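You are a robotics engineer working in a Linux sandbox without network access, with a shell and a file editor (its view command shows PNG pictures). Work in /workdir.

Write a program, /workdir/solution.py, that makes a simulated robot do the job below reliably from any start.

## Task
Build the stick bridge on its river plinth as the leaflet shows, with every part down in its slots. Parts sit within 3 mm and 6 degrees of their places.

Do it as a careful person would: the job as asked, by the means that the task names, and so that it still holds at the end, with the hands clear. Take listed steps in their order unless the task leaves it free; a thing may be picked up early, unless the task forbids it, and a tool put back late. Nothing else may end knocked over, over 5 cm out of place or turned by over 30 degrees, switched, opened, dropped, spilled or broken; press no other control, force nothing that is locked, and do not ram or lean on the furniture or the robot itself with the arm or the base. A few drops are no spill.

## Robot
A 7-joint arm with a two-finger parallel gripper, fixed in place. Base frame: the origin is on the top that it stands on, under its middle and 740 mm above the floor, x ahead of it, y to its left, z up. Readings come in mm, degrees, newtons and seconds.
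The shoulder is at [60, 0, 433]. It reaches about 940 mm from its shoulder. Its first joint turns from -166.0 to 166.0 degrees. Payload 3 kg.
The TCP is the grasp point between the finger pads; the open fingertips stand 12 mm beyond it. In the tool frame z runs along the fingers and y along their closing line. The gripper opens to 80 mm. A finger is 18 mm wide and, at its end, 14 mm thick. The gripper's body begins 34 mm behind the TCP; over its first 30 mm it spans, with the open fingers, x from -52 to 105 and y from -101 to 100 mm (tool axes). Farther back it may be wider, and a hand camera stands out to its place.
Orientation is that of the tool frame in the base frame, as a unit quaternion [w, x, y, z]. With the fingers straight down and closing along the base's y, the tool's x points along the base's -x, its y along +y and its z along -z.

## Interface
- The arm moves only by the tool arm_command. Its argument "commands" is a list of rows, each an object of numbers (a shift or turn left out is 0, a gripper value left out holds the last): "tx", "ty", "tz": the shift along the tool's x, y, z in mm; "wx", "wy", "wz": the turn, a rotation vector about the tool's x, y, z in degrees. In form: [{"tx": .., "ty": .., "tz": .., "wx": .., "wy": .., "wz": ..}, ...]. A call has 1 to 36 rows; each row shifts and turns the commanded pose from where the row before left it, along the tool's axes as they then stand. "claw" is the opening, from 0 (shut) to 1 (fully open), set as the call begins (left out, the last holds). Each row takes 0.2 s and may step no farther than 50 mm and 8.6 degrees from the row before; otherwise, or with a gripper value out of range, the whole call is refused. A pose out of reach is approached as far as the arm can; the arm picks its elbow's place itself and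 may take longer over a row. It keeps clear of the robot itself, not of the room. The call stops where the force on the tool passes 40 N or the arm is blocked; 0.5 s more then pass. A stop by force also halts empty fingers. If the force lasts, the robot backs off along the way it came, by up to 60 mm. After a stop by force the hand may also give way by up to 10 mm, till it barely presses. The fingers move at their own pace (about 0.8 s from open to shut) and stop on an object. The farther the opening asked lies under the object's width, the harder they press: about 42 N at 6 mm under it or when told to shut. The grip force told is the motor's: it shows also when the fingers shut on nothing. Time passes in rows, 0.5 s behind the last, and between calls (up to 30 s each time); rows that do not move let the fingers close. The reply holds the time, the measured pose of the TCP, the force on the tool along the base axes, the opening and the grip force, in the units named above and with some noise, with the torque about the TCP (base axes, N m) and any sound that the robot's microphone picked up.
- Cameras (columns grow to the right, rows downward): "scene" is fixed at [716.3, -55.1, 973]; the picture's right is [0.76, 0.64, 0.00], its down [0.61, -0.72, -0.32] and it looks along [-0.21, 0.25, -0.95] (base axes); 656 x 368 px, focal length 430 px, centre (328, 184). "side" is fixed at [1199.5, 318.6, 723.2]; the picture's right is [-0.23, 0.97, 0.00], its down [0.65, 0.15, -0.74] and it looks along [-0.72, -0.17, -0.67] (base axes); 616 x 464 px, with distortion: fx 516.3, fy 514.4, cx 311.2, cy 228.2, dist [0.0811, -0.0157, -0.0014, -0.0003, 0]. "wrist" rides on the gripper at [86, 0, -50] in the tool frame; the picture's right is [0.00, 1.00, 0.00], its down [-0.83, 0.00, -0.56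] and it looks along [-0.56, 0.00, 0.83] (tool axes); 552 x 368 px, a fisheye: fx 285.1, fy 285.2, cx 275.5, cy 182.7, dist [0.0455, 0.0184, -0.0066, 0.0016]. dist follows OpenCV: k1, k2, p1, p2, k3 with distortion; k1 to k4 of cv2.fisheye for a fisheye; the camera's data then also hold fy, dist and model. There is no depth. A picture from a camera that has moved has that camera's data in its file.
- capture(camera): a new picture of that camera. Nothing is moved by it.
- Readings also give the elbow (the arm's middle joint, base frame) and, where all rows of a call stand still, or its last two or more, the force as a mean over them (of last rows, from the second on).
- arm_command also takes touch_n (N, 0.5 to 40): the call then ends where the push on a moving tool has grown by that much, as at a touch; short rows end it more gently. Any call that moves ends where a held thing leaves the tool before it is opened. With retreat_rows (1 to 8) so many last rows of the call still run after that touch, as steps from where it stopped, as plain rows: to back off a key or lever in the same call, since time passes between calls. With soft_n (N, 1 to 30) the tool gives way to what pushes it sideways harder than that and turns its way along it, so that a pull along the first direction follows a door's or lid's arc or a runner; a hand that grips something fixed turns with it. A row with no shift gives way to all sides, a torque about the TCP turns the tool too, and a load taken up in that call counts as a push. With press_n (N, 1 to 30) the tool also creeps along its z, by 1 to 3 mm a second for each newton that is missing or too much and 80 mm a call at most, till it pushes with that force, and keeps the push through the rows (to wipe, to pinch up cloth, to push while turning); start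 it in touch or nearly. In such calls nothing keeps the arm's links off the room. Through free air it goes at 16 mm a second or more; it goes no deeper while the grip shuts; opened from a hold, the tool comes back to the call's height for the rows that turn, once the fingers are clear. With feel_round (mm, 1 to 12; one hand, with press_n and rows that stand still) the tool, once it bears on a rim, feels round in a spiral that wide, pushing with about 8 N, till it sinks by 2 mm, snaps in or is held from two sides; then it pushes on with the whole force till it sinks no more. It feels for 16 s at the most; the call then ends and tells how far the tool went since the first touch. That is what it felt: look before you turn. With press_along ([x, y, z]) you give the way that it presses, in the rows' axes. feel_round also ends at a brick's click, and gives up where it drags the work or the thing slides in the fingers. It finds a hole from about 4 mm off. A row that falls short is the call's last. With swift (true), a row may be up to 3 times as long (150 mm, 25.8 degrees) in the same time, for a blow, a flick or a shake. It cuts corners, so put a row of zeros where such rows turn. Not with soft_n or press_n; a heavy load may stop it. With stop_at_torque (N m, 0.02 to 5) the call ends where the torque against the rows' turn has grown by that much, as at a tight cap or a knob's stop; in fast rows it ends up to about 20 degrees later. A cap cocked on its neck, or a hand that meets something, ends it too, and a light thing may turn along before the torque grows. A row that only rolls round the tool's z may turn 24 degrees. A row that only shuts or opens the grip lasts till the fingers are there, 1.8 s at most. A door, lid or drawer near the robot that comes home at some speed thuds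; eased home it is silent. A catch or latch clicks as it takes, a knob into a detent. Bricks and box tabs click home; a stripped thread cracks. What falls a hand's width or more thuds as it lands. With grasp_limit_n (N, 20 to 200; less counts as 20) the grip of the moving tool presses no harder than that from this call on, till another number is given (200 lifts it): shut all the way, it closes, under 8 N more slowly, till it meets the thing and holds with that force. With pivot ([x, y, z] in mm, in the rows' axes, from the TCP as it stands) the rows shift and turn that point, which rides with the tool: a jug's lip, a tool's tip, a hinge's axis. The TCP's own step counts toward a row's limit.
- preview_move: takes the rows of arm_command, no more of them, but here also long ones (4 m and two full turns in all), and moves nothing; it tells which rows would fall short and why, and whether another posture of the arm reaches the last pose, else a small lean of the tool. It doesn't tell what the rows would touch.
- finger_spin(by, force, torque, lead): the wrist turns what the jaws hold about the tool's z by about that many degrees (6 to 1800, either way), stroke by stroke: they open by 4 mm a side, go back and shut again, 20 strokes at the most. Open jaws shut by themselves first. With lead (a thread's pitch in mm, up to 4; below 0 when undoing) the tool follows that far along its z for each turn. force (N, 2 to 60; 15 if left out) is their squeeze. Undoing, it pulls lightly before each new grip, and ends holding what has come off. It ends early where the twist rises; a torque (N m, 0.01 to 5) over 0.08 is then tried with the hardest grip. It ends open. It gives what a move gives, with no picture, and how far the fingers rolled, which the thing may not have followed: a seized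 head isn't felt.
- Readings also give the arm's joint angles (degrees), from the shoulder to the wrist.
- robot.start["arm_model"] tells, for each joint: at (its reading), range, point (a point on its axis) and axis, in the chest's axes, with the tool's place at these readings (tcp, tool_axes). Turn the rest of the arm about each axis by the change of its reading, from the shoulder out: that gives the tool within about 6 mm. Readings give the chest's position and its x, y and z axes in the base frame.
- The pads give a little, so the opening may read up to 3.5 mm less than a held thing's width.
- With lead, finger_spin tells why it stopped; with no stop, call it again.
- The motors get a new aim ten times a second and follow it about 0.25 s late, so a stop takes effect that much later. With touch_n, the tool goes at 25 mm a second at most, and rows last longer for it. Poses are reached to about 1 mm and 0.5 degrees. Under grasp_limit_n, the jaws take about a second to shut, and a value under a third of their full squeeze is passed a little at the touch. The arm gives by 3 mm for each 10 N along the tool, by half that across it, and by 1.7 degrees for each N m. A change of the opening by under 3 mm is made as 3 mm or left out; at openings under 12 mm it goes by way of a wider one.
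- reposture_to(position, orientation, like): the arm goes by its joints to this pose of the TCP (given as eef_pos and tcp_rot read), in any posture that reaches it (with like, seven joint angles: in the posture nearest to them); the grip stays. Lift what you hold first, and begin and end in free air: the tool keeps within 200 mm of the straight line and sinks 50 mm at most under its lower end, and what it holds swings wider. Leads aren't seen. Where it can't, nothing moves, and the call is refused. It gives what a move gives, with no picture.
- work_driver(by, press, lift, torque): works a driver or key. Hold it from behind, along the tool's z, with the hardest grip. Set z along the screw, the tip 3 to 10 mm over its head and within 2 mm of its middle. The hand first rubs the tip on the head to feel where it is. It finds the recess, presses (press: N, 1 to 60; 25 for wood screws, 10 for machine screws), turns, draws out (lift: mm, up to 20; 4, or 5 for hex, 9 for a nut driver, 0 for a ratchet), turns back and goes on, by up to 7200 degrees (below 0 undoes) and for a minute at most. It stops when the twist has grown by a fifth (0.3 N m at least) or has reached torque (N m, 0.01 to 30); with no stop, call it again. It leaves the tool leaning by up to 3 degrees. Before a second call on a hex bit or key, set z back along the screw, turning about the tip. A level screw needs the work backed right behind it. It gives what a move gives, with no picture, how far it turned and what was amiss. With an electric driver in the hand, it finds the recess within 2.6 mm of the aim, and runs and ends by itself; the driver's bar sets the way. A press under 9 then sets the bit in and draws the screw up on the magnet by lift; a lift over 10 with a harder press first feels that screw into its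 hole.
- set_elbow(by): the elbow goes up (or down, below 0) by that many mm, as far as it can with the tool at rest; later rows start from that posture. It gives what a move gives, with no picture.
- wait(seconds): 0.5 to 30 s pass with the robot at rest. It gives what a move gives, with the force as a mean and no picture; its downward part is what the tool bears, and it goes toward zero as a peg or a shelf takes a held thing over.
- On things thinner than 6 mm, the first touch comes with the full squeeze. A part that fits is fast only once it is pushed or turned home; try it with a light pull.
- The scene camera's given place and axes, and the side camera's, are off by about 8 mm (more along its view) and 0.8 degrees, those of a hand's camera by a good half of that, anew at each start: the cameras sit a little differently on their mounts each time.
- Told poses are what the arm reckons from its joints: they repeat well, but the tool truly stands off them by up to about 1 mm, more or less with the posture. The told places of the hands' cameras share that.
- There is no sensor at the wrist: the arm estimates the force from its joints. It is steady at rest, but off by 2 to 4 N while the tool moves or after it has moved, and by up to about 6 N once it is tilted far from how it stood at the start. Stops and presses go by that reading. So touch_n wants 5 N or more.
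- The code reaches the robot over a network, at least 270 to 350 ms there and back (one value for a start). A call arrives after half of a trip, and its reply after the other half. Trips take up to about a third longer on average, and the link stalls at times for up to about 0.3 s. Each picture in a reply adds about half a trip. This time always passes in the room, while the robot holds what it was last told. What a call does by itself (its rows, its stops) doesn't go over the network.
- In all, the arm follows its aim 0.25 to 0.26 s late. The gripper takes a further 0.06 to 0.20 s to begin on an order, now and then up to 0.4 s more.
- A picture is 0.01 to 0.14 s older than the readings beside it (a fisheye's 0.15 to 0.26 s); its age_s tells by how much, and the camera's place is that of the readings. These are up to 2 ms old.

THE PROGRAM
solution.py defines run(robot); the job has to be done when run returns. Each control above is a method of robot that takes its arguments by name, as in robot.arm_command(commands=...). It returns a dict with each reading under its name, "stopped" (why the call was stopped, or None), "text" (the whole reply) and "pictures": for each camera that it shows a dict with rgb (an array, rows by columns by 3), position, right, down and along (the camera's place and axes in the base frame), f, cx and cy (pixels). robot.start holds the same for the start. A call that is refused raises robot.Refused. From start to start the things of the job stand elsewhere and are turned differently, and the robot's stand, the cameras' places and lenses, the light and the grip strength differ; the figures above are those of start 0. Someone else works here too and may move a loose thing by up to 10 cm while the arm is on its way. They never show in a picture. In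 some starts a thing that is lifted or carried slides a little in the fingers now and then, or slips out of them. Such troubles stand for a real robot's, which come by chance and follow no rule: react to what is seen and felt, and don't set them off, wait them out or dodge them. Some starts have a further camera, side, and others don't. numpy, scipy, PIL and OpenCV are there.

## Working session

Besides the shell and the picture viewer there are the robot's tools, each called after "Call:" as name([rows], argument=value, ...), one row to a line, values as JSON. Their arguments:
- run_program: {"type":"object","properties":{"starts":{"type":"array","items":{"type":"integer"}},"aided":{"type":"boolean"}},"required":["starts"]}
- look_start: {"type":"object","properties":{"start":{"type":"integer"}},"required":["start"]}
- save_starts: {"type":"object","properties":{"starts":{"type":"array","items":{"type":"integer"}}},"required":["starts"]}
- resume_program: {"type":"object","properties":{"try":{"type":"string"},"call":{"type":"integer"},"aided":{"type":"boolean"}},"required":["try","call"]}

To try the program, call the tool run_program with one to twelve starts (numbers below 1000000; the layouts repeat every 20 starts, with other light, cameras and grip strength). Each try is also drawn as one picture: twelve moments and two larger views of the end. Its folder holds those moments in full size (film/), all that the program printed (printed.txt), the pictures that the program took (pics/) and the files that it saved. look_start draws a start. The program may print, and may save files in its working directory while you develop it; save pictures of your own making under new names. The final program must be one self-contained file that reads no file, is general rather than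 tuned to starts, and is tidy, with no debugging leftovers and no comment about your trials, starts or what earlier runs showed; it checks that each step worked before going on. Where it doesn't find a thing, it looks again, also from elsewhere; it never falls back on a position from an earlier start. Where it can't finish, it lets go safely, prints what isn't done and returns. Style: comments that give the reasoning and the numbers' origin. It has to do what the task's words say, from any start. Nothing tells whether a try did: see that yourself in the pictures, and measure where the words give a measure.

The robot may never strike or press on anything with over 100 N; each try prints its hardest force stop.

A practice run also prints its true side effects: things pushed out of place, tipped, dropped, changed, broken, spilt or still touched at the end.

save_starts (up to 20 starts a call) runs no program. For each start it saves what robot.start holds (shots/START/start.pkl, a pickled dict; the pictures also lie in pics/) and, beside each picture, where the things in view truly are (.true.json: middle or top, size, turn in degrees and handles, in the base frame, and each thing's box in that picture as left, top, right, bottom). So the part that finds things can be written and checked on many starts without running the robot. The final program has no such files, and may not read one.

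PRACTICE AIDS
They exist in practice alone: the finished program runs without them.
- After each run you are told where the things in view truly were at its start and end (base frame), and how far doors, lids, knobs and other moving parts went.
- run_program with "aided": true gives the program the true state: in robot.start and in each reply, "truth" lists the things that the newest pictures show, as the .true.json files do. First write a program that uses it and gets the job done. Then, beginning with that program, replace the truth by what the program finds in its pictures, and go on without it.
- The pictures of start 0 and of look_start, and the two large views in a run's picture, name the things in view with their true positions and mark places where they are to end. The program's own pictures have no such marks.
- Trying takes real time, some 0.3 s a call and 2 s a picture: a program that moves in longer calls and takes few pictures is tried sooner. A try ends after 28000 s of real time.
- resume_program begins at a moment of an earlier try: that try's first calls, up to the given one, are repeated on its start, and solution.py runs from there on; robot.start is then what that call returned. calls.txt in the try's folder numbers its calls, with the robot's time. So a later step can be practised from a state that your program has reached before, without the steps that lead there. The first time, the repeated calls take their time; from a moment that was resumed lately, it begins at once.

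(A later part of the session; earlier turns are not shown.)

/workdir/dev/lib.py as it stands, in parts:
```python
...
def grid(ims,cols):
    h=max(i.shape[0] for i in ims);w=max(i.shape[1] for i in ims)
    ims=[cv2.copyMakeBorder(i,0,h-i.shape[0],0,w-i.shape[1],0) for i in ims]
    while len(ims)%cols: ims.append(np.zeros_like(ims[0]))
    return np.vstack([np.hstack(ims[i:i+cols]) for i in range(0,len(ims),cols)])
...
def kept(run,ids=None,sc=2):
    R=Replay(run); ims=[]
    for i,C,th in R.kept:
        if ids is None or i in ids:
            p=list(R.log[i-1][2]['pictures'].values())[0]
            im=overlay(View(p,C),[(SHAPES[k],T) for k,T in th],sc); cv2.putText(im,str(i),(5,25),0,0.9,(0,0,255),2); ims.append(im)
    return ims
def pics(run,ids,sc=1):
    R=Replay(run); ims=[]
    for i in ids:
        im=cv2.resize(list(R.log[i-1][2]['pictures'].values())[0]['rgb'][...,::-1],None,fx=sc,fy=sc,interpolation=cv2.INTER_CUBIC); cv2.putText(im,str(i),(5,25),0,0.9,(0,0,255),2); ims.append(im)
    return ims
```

```bash
cd /workdir/dev && python3 - <<'E'
from lib import *
ims=pics('040_start429',[326],1.5)+kept('040_start429',[333,340],2)+pics('040_start429',[344],1.5)
ims=[cv2.resize(i,(828,552),interpolation=cv2.INTER_AREA) for i in ims]
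cv2.imwrite('/tmp/a.png',grid(ims,2))
E
grep -vE "hunt|refreshed|! arm" ../runs/040_start429/debug.txt | awk -F'[][]' '$2>=285 && $2<324' | cut -c1-120 | tr -s ' '
```

```text
[287] HUNT deck [180.45 -62.45 13.82 142.04 100.92 11.22] 0.77
[300] registered [-0.23 -0.1 -0.24 -0.06 -0.01 -0.12] 0.69
[300] registered [ 0.32 0.31 -0.31 -0.01 -0. -0.12] 0.76
[300] registered [ 0.33 0.11 -0.04 0. 0.01 -0.17] 0.71
[300] registered [-0.15 0.28 -0.47 -0.03 0.01 -0.25] 0.72
[300] inspected pier at (114, 0, 4) of the plinth [ 0.07 0.17 -0.06 0.32 0.08 -0.09] 0.70
[300] inspected deck at (-57, 0, 34) of the plinth [-0.26 0.09 0.38 0.14 0.4 0.04] 0.64
[302] relay goals 192 352
[304] TAKE deck at (323, 600, 33) [-45. -0. -8.98 0. 40. 0. ] [12. -0. 0.]
[307] close look [-0.18 0.17 -0.14 0.04 0.04 -0.24] 0.85
[310] gripped 49.90 [-0.47 0.11 -0.13 0.15 0.32 -0. ]
[310] RELAY [-45. -0. -8.98 0. 40. 0. ] [ 121.95 -121.52 54.63 90.75 52.34 -90.69]
[323] TAKE deck at (382, 541, 74) [-27. 0. 10.39 173.87 -0. 46.59] [ 0. -0. -0.]Traceback (most recent call last):
  File "<stdin>", line 2, in <module>
  File "/workdir/dev/lib.py", line 49, in pics
    im=cv2.resize(list(R.log[i-1][2]['pictures'].values())[0]['rgb'][...,::-1],None,fx=sc,fy=sc,interpolation=cv2.INTER_CUBIC); cv2.putText(im,str(i),(5,25),0,0.9,(0,0,255),2); ims.append(im)
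                  ~~~~~~~~~~~~~~~~~~~~~~~~~~~~~~~~~~~~~~~~^^^
IndexError: list index out of range
```

View /tmp/a.png

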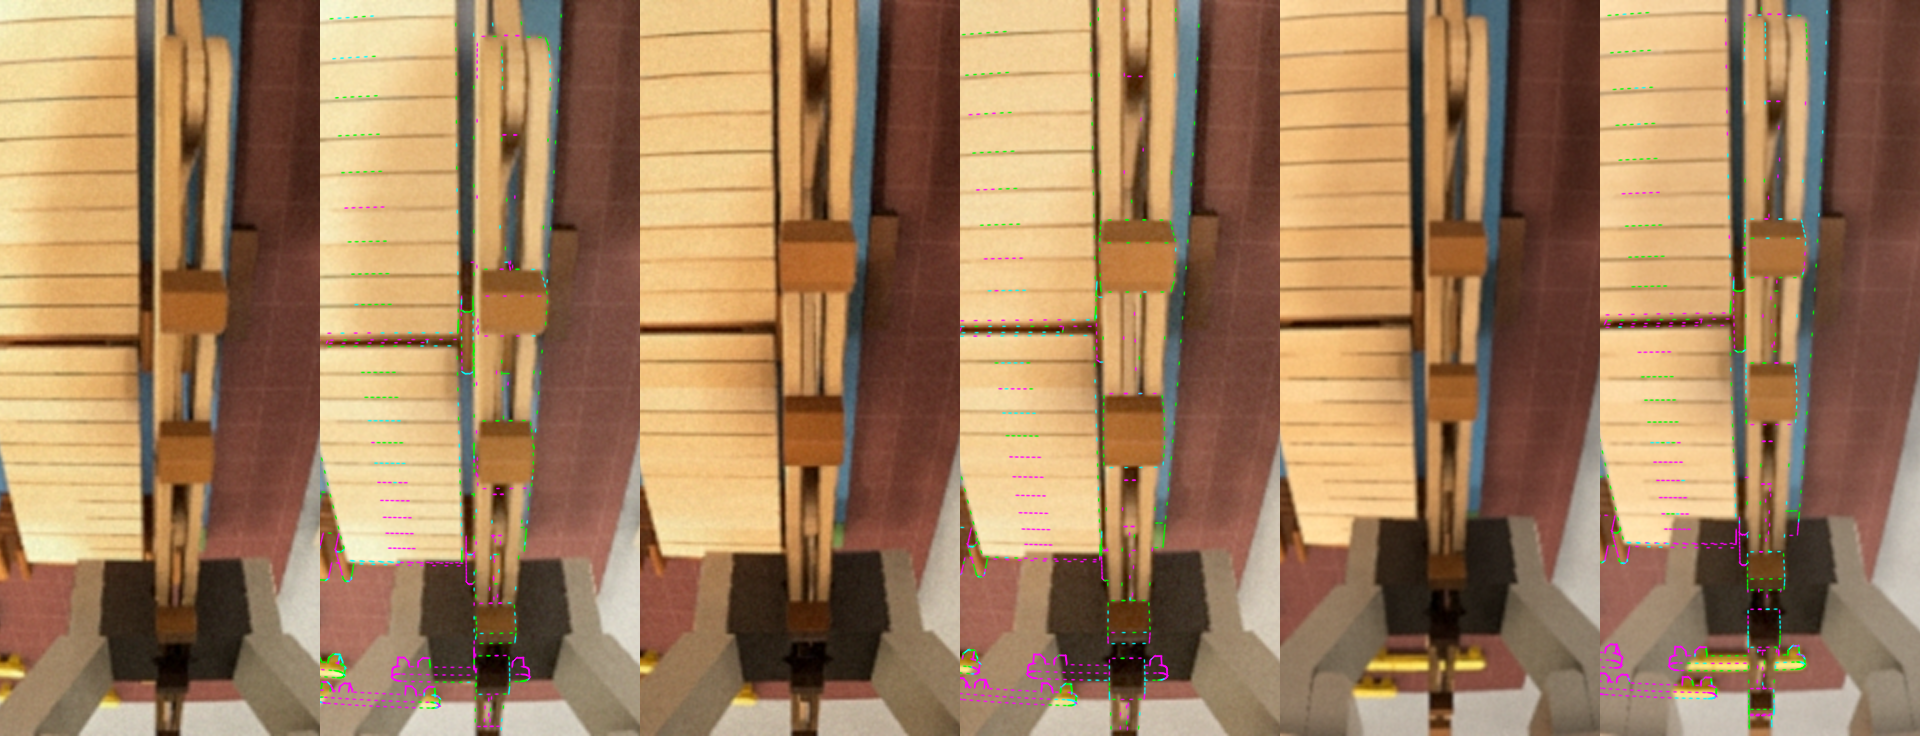

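```bash
cd /workdir/dev && python3 - <<'E'
from lib import *
ims=pics('040_start429',[326],2)+kept('040_start429',[333,340],2)+pics('040_start429',[345],2)
ims=[cv2.resize(i,(690,460),interpolation=cv2.INTER_AREA) for i in ims]
cv2.imwrite('/tmp/b.png',grid(ims,2))
E
```

```text
(no output)
```

View /tmp/b.png

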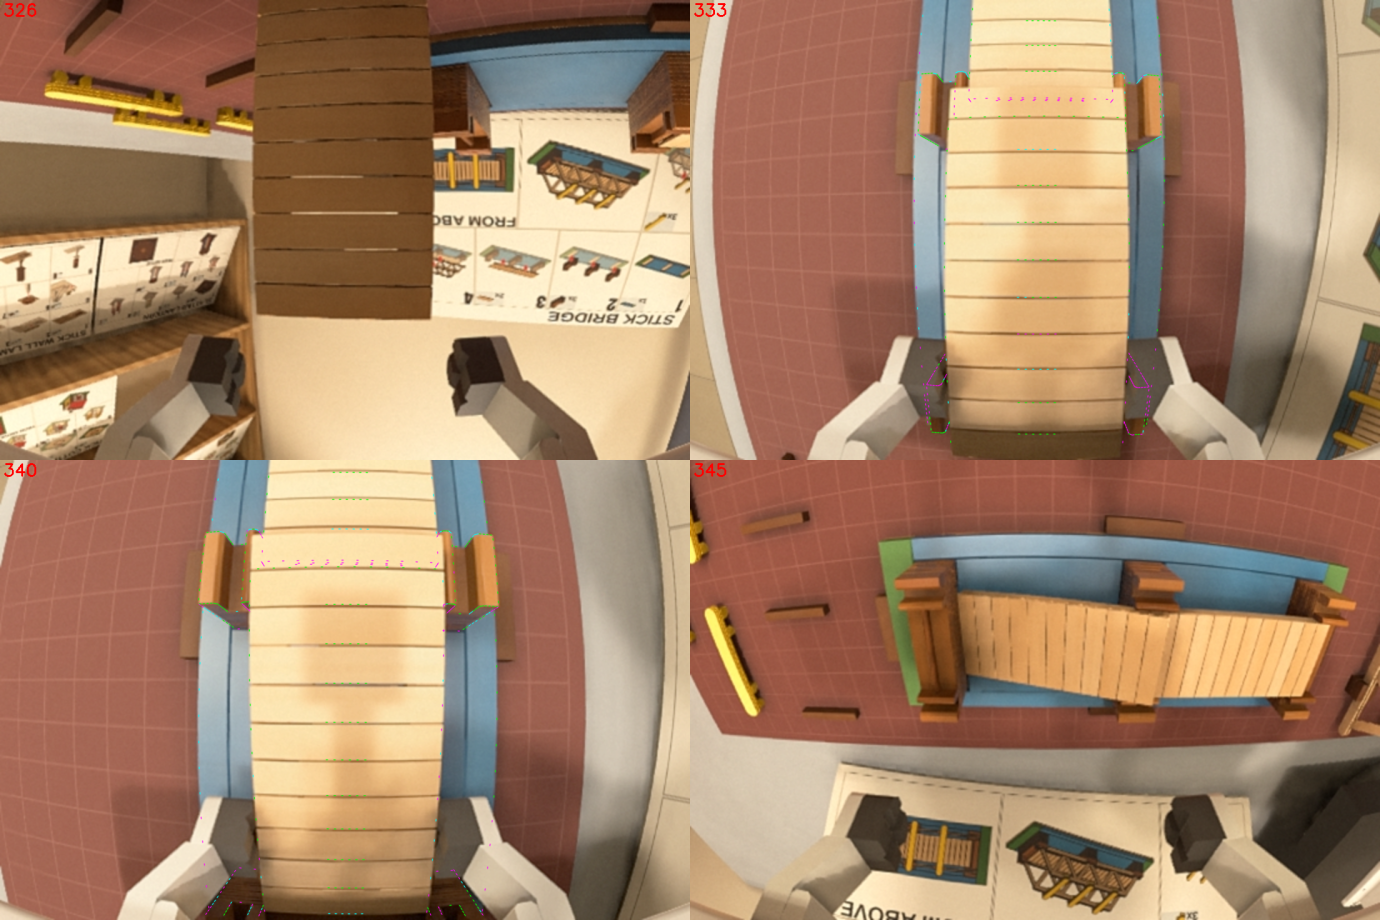

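```bash
cd /workdir; wc -l src/*.py; cat src/e_scene.py
```

```text
  284 src/a_geometry.py
  245 src/b_vision.py
  169 src/c_search.py
  145 src/d_arm.py
  289 src/e_scene.py
  551 src/f_job.py
 1683 total


# -------------------------------------------------------------------------- what is on the table

class Part:
    """A part of the kit where it was last seen, and the slot that it sits in, if any."""

    def __init__(self, kind, T):
        self.kind, self.shape, self.T, self.slot = kind, SHAPES[kind], T, None

    def __str__(self):
        return f'{self.kind} at {pose_name(self.T)}'


class Slot:
    """A part's place in the plinth's frame, how deep it goes in, and where other slots bear it."""

    def __init__(self, kind, place, yaw, depth, bearers=()):
        self.kind, self.T, self.depth, self.bearers = kind, pose(place, (0, 0, yaw)), depth, bearers
        self.part = None

    def __str__(self):
        return f'{self.kind} at {pose_name(self.T)} of the plinth'


def bridge_slots():
    """The leaflet's steps, in its order."""
    seat = POCKET_Z + PIER_SEAT
    piers = [Slot('pier', (x, 0, POCKET_Z), 90, 7) for x in (-2 * BAY, 0, 2 * BAY)]
    decks = [Slot('deck', (x, 0, seat), 0, 10, pair) for x, pair in ((-BAY, piers[:2]), (BAY, piers[1:]))]
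    trusses = [Slot('truss', (0, y, seat), 0, 10, piers) for y in (TRUSS_Y, -TRUSS_Y)]
    ties = [Slot('tie', (x, 0, seat + TRUSS_TOP - TIE_TEETH), 90, 7, trusses) for x in (0, -BAY, BAY)]
    return piers + decks + trusses + ties


def like(T, other):
    """Of a part's two equal poses, the one that is turned like the other pose."""
    return T if T[:3, 0] @ other[:3, 0] > 0 else T @ HALF_TURN


def misfit(shape, T, goal):
    """How far the corners of a placed shape lie from those at its goal, along the base axes."""
    return moved(like(T, goal), shape.corners) - moved(goal, shape.corners)


# What shows of each part from above: its colour, a level in it, and its half sizes at that level.
LOOKS = {'tie': ('yellow', 12, 48, 6), 'deck': ('wood', 8, 55, 25), 'pier': ('wood', 30, 42, 11),
         'truss': ('wood', TRUSS_TOP - 3, 90, 4)}
STRAY = 120       # a part is sought this far from where it was: someone may move it by 100 mm
LYING = (3, 3, 0.3, 0.2, 0.2, 3)      # how far a fit may shift and turn a part that lies level
# A right fit finds 0.45 to 1 of its edges, a wrong one under 0.4. From afar a right one may find as
# few as 0.3, so there the colour has to agree as well.
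LIKELY, SURE, CLEAR = 0.3, 0.4, 0.6
MOST_SHIFT, MOST_SKEW = 2.5, 5        # the task allows 3 mm and 6 degrees; the rest is for the fit's error


class Scene:
    """Finds the plinth and the parts, and keeps track of them."""

    def __init__(self, robot, arm):
        self.robot, self.arm = robot, arm
        self.plinth, self.calibrated = None, False
        self.parts, self.racks, self.slots = [], [], bridge_slots()
        self.last_seen = []       # where parts were that have since gone missing

    def placed(self, but=None):
        """All known things as placed shapes."""
        return [(SHAPES['plinth'], self.plinth), *((p.shape, p.T) for p in self.parts if p is not but)]

    def built(self):
        """The plinth and what sits in it."""
        return [(SHAPES['plinth'], self.plinth), *((p.shape, p.T) for p in self.parts if p.slot)]

    def fixtures(self):
        return [(BOARD, self.plinth), (STAND, np.eye(4)), *self.racks]

    def loose(self):
        return [p for p in self.parts if not p.slot]

    def missing(self, kind):
        return sum(s.kind == kind for s in self.slots) - sum(p.kind == kind for p in self.parts)

    def headroom(self, points):
        """How far points lie over the slope behind the board that is left to the leaflet.

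        The leaflet's foot is farther back than the board's edge, and it leans away at over 35 degrees.
        """
        _, y, z = np.moveaxis(moved(inv(self.plinth), points), -1, 0)
        return z - np.clip((y - BOARD.high[1]) / 0.7, -50, LEAFLET_TOP)

    def fixed_view(self, camera='scene'):
        picture = self.robot.capture(camera=camera)['pictures'][camera]
        return View(picture, camera_pose(picture))

    # The plinth, and the camera's mount.

    def spot_plinth(self, view, plan):
        """The pose of the largest patch of paint, if it is about the plinth's size."""
        layer = plan.layer([view], 'paint', BOARD_Z + 11)
        score, T = plan.matches(layer, [SHAPES['plinth'].corners], 1)[0]
        return raised(T, BOARD_Z) if score > 0.35 else None     # a plinth in full view scores 0.7

    def find_plinth(self):
        """Finds the plinth in a room camera or from one of several places, and goes over it."""
        arm, table = self.arm, Plan(pose((400, 0, 0)), 700, 900, 5)
        arm.move(raised(arm.tool, max(HIGH - arm.tool[2, 3], 0)), opening=FULL_OPENING)
        views = [View(p, camera_pose(p)) for p in self.robot.start['pictures'].values()]
        for bearing in (0, 50, -50, None):
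            for T in (self.spot_plinth(view, table) for view in views):
                if T is not None:
                    arm.move(tool_pose((*T[:2, 3], HIGH), heading(T[:3, 3] - SHOULDER) + 105, 15))
                    view = arm.look()
                    T = self.spot_plinth(view, Plan(T, 300, 300, 3))
                    if T is not None:
                        self.plinth, share = locate(SHAPES['plinth'], T, [view], [], 8, 3,
                                                    (8, 8, 8, 1, 1, 3))
                        if share > SURE:
                            return view
            if bearing is not None:
                place = moved(pose(SHOULDER * (1, 1, 0), (0, 0, bearing)), np.array([400, 0, 400]))
                arm.move(tool_pose(place, bearing, 15))
                views = [arm.look(), self.fixed_view()]
        raise Stuck('the plinth was not found')

    def calibrate(self, overview):
        """Measures the camera's mount and the plinth's pose, from four sides; gives the views.

        An error of the mount turns with the hand while the plinth stays, so the two come apart.
        """
        arm, shape, views = self.arm, SHAPES['plinth'], []
        outward = heading(self.plinth[:3, 3] - SHOULDER)
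        for roll, lean, z in ((105, 0, 170), (185, 20, 170), (15, 20, 150), (-75, -10, 170)):
            arm.move(tool_pose((*self.plinth[:2, 3], z), outward + roll, lean))
            views.append(arm.look())
        sights = [locate(shape, self.plinth, [view], [], 16, 1.5, (5, 5, 8, 1, 1, 2))[0] for view in views]

        def plinth(x):
            return self.plinth @ pose(x[6:9], x[9:])

        def seen_in(view, x):
            """Where the plinth shows to a camera that is taken to sit on its told mount."""
            return view.camera @ inv(view.camera @ pose(x[:3], x[3:6])) @ plinth(x)

        # The unknowns are the mount's error, as large as the camera's data allow, and the plinth's pose:
        # it lies level on the board.
        self.plinth = pose((*self.plinth[:2, 3], BOARD_Z), (0, 0, heading(self.plinth[:3, 0])))
        spread = np.array([6, 6, 6, 0.7, 0.7, 0.7, 10, 10, 0.3, 0.1, 0.1, 2])
        rough = least_squares(lambda x: np.concatenate(
            [misfit(shape, T, seen_in(view, x))[:8].ravel() for view, T in zip(views, sights)]
            + [x / spread]), np.zeros(12), loss='soft_l1').x
        x, share = adjust([(shape, np.eye(4))], views, lambda x, view: seen_in(view, rough + x),
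                          spread, [])
        if share < SURE:
            raise Retry("the pictures of the plinth don't agree")
        x += rough
        self.plinth, arm.mount, self.calibrated = plinth(x), arm.mount @ pose(x[:3], x[3:6]), True
        views.append(overview)
        for view in views:
            view.camera = view.tool @ arm.mount
        # The plinth's y is to point at the leaflet: that is the side with less board.
        plan = Plan(self.plinth, 300, 250, 5)
        if np.sum(plan.layer(views, 'board', BOARD_Z) * plan.y) > 0:
            self.plinth = self.plinth @ HALF_TURN
        debug('calibrated', x, share, pose_name(self.plinth), heading(self.plinth[:3, 0]))
        return views

    def register(self, view, others):
        """Corrects a view by what is built; gives the arm's error there, which changes with posture."""
        frame = pose(view.tool[:3, 3])
        error, share = fit_group(self.built(), frame, [view], others, (0.7, 0.7, 0.7, 0.1, 0.1, 0.2))
        debug('  registered', vec(inv(frame) @ error @ frame), share)
        if share < SURE:
            return np.eye(4)
        view.camera = inv(error) @ view.camera
        view.blockers = [(shape, inv(error) @ T) for shape, T in view.blockers]
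        return error

    # The parts.

    def search(self, kind, views):
        """Adds the parts of this kind that the pictures show and that aren't known yet."""
        colour, level, length, width = LOOKS[kind]
        shape, plan = SHAPES[kind], Plan(self.plinth, 480, 300, 2)
        for rest in (RACK_Z, BOARD_Z) if kind in RACKS else (BOARD_Z,):
            if not self.missing(kind):
                break
            layer = plan.layer(views, colour, rest + level, self.placed()[1:])
            outline = box((-length, length), (-width, width), (0,))
            for score, T in plan.matches(layer, [outline], self.missing(kind) + 3):
                if self.missing(kind) and score > 0.2:      # a stencil is only a hint; the fit decides
                    T, share = pin_down(shape, raised(T, rest), views, self.placed(), LYING)
                    filled = np.concatenate([view.filled(shape, T, colour, self.placed()) for view in views])
                    debug('  candidate', kind, score, vec(inv(self.plinth) @ T), share, np.mean(filled))
                    if share > LIKELY and np.mean(filled) > 0.85 \
                            and not any(overlap(shape, T, *other) for other in self.placed()):
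                        self.parts.append(Part(kind, T))
                        self.racks += [(RACKS[kind], T)] if rest == RACK_Z else []

    def hunt(self, kind, place, views):
        """Adds a part that lies in any way near a place; tells whether there was one."""
        shape, colour = SHAPES[kind], LOOKS[kind][0]
        alike = [p for p in self.parts if colour == 'wood' or p.kind == kind]       # ties are wood too
        space = Space(place, STRAY + shape.radius, views, colour, [(p.shape, p.T) for p in alike],
                      [(p.shape, p.T) for p in self.parts if p not in alike],
                      [(SHAPES['plinth'], self.plinth), *self.fixtures()], self.plinth)
        T, share = space.find(shape)
        debug('HUNT', kind, vec(inv(self.plinth) @ T), share)
        keep(views, [*self.placed(), (shape, T)])
        if share > SURE:
            self.parts.append(Part(kind, T))
        return share > SURE

    def refresh(self, place, views):
        """Measures the loose parts near a place anew, for a falling part may have knocked them."""
        for part in self.loose():
            if part.shape.distance(moved(inv(part.T), np.array([[*place[:2], part.T[2, 3]]])))[0] < STRAY:
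                T, share = locate(part.shape, part.T, views, self.placed(part), 6, 8, LYING)
                debug('  refreshed', part, vec(inv(part.T) @ T), share)
                part.T = T
                if share < LIKELY:
                    self.forget([part])

    def forget(self, parts):
        for part in parts:
            self.parts.remove(part)
            self.last_seen.append(part.T[:3, 3])
            if part.slot:
                part.slot.part = None

    def gone(self, view):
        """The loose parts that this picture should show, by over 40 of their 150 points, and doesn't."""
        seen = [(p, view.filled(p.shape, p.T, LOOKS[p.kind][0], self.placed(p))) for p in self.loose()]
        return [p for p, filled in seen if len(filled) > 40 and filled.mean() < 0.6]

    def check_seat(self, part, slot, views):
        """Measures a part that was let go in a slot; if it is down in its place, it counts as built."""
        errors = [self.register(view, [(part.shape, part.T)]) for view in views]
        goal, others = like(self.goal(slot), part.T), self.placed(part)
        poses = [goal @ pose((x, y, z), (0, a, 0)) for x, y, z, a in itertools.product(
            either_way(3, 1), either_way(2, 1), range(8), either_way(4, 60 / part.shape.radius))]
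        part.T, share = best_fit(part.shape, poses, 1, views, others, (2, 2, 2, 3, 2, 2), goal)
        height, (shift, turn) = misfit(part.shape, part.T, goal)[:, 2].max(), apart(part.T, goal)
        debug('  placed' if share > LIKELY and height < 2 else 'UNSEATED', slot, vec(inv(goal) @ part.T), height, share)
        keep(views, self.placed())
        if share < LIKELY or max(height, shift) > MOST_SHIFT or turn > MOST_SKEW:
            return False
        # Down on its seat it lies level, but a truss may lean in its slots.
        x, y, _ = moved(inv(goal), part.T[:3, 3])
        lean, _, yaw = turn_of(inv(goal) @ part.T) * (part.kind == 'truss', 0, 1)
        spread = (1, 1, 0.1, 2 if part.kind == 'truss' else 0.1, 0.05, 1)
        part.T, share = fit(part.shape, goal @ pose((x, y, 0), (lean, 0, yaw)), views, others, spread, goal)
        debug('   level', vec(inv(goal) @ part.T), share)
        part.slot, slot.part = slot, part
        # The plinth has play in its cleats, and the pushes shift it.
        shift = np.mean([moved(error, goal[:3, 3]) - goal[:3, 3] for error in errors], axis=0) * (1, 1, 0)
        self.plinth = pose(shift) @ self.plinth
        for built in self.parts:
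            built.T = pose(shift) @ built.T if built.slot else built.T
        return True

    def displaced(self, views):
        """The built parts that aren't where they were; one that bears another is known by that one."""
        for view in views:
            self.register(view, [(p.shape, p.T) for p in self.loose()])
        covered = {bearer for slot in self.slots if slot.part for bearer in slot.bearers}
        found = []
        for part in (slot.part for slot in self.slots if slot.part and slot not in covered):
            T, share = fit(part.shape, part.T, views, self.placed(part), (2, 2, 2, 2, 2, 2))
            debug('  inspected', part.slot, vec(inv(part.T) @ T), share)
            if share < LIKELY or np.abs(misfit(part.shape, T, part.T)).max() > MOST_SHIFT:
                found.append(part)
        return found

    def goal(self, slot):
        """A slot's pose, shifted and turned along with the parts that bear it."""
        planned = self.plinth @ slot.T
        if not slot.bearers:
            return planned
        contacts, shifts = [], []
        for bearer in slot.bearers:
            # The two cross at right angles, and meet at the height of the bearer's seat.
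            at = bearer.T[:3, 3] + bearer.T[:3, 0] * (bearer.T[:3, 0] @ (slot.T - bearer.T)[:3, 3])
            at = moved(self.plinth, np.array([*at[:2], slot.T[2, 3] + 5]))
            drawn = self.plinth @ bearer.T
            contacts.append(moved(inv(planned), at)[0])
            shifts.append((moved(like(bearer.part.T, drawn) @ inv(drawn), at) - at) @ planned[:3, :3])
        shift = np.mean(shifts, axis=0)
        slope = np.polyfit(contacts, np.array(shifts)[:, 1], 1)[0]
        return planned @ pose((*shift[:2], 0), (0, 0, np.degrees(slope)))
```

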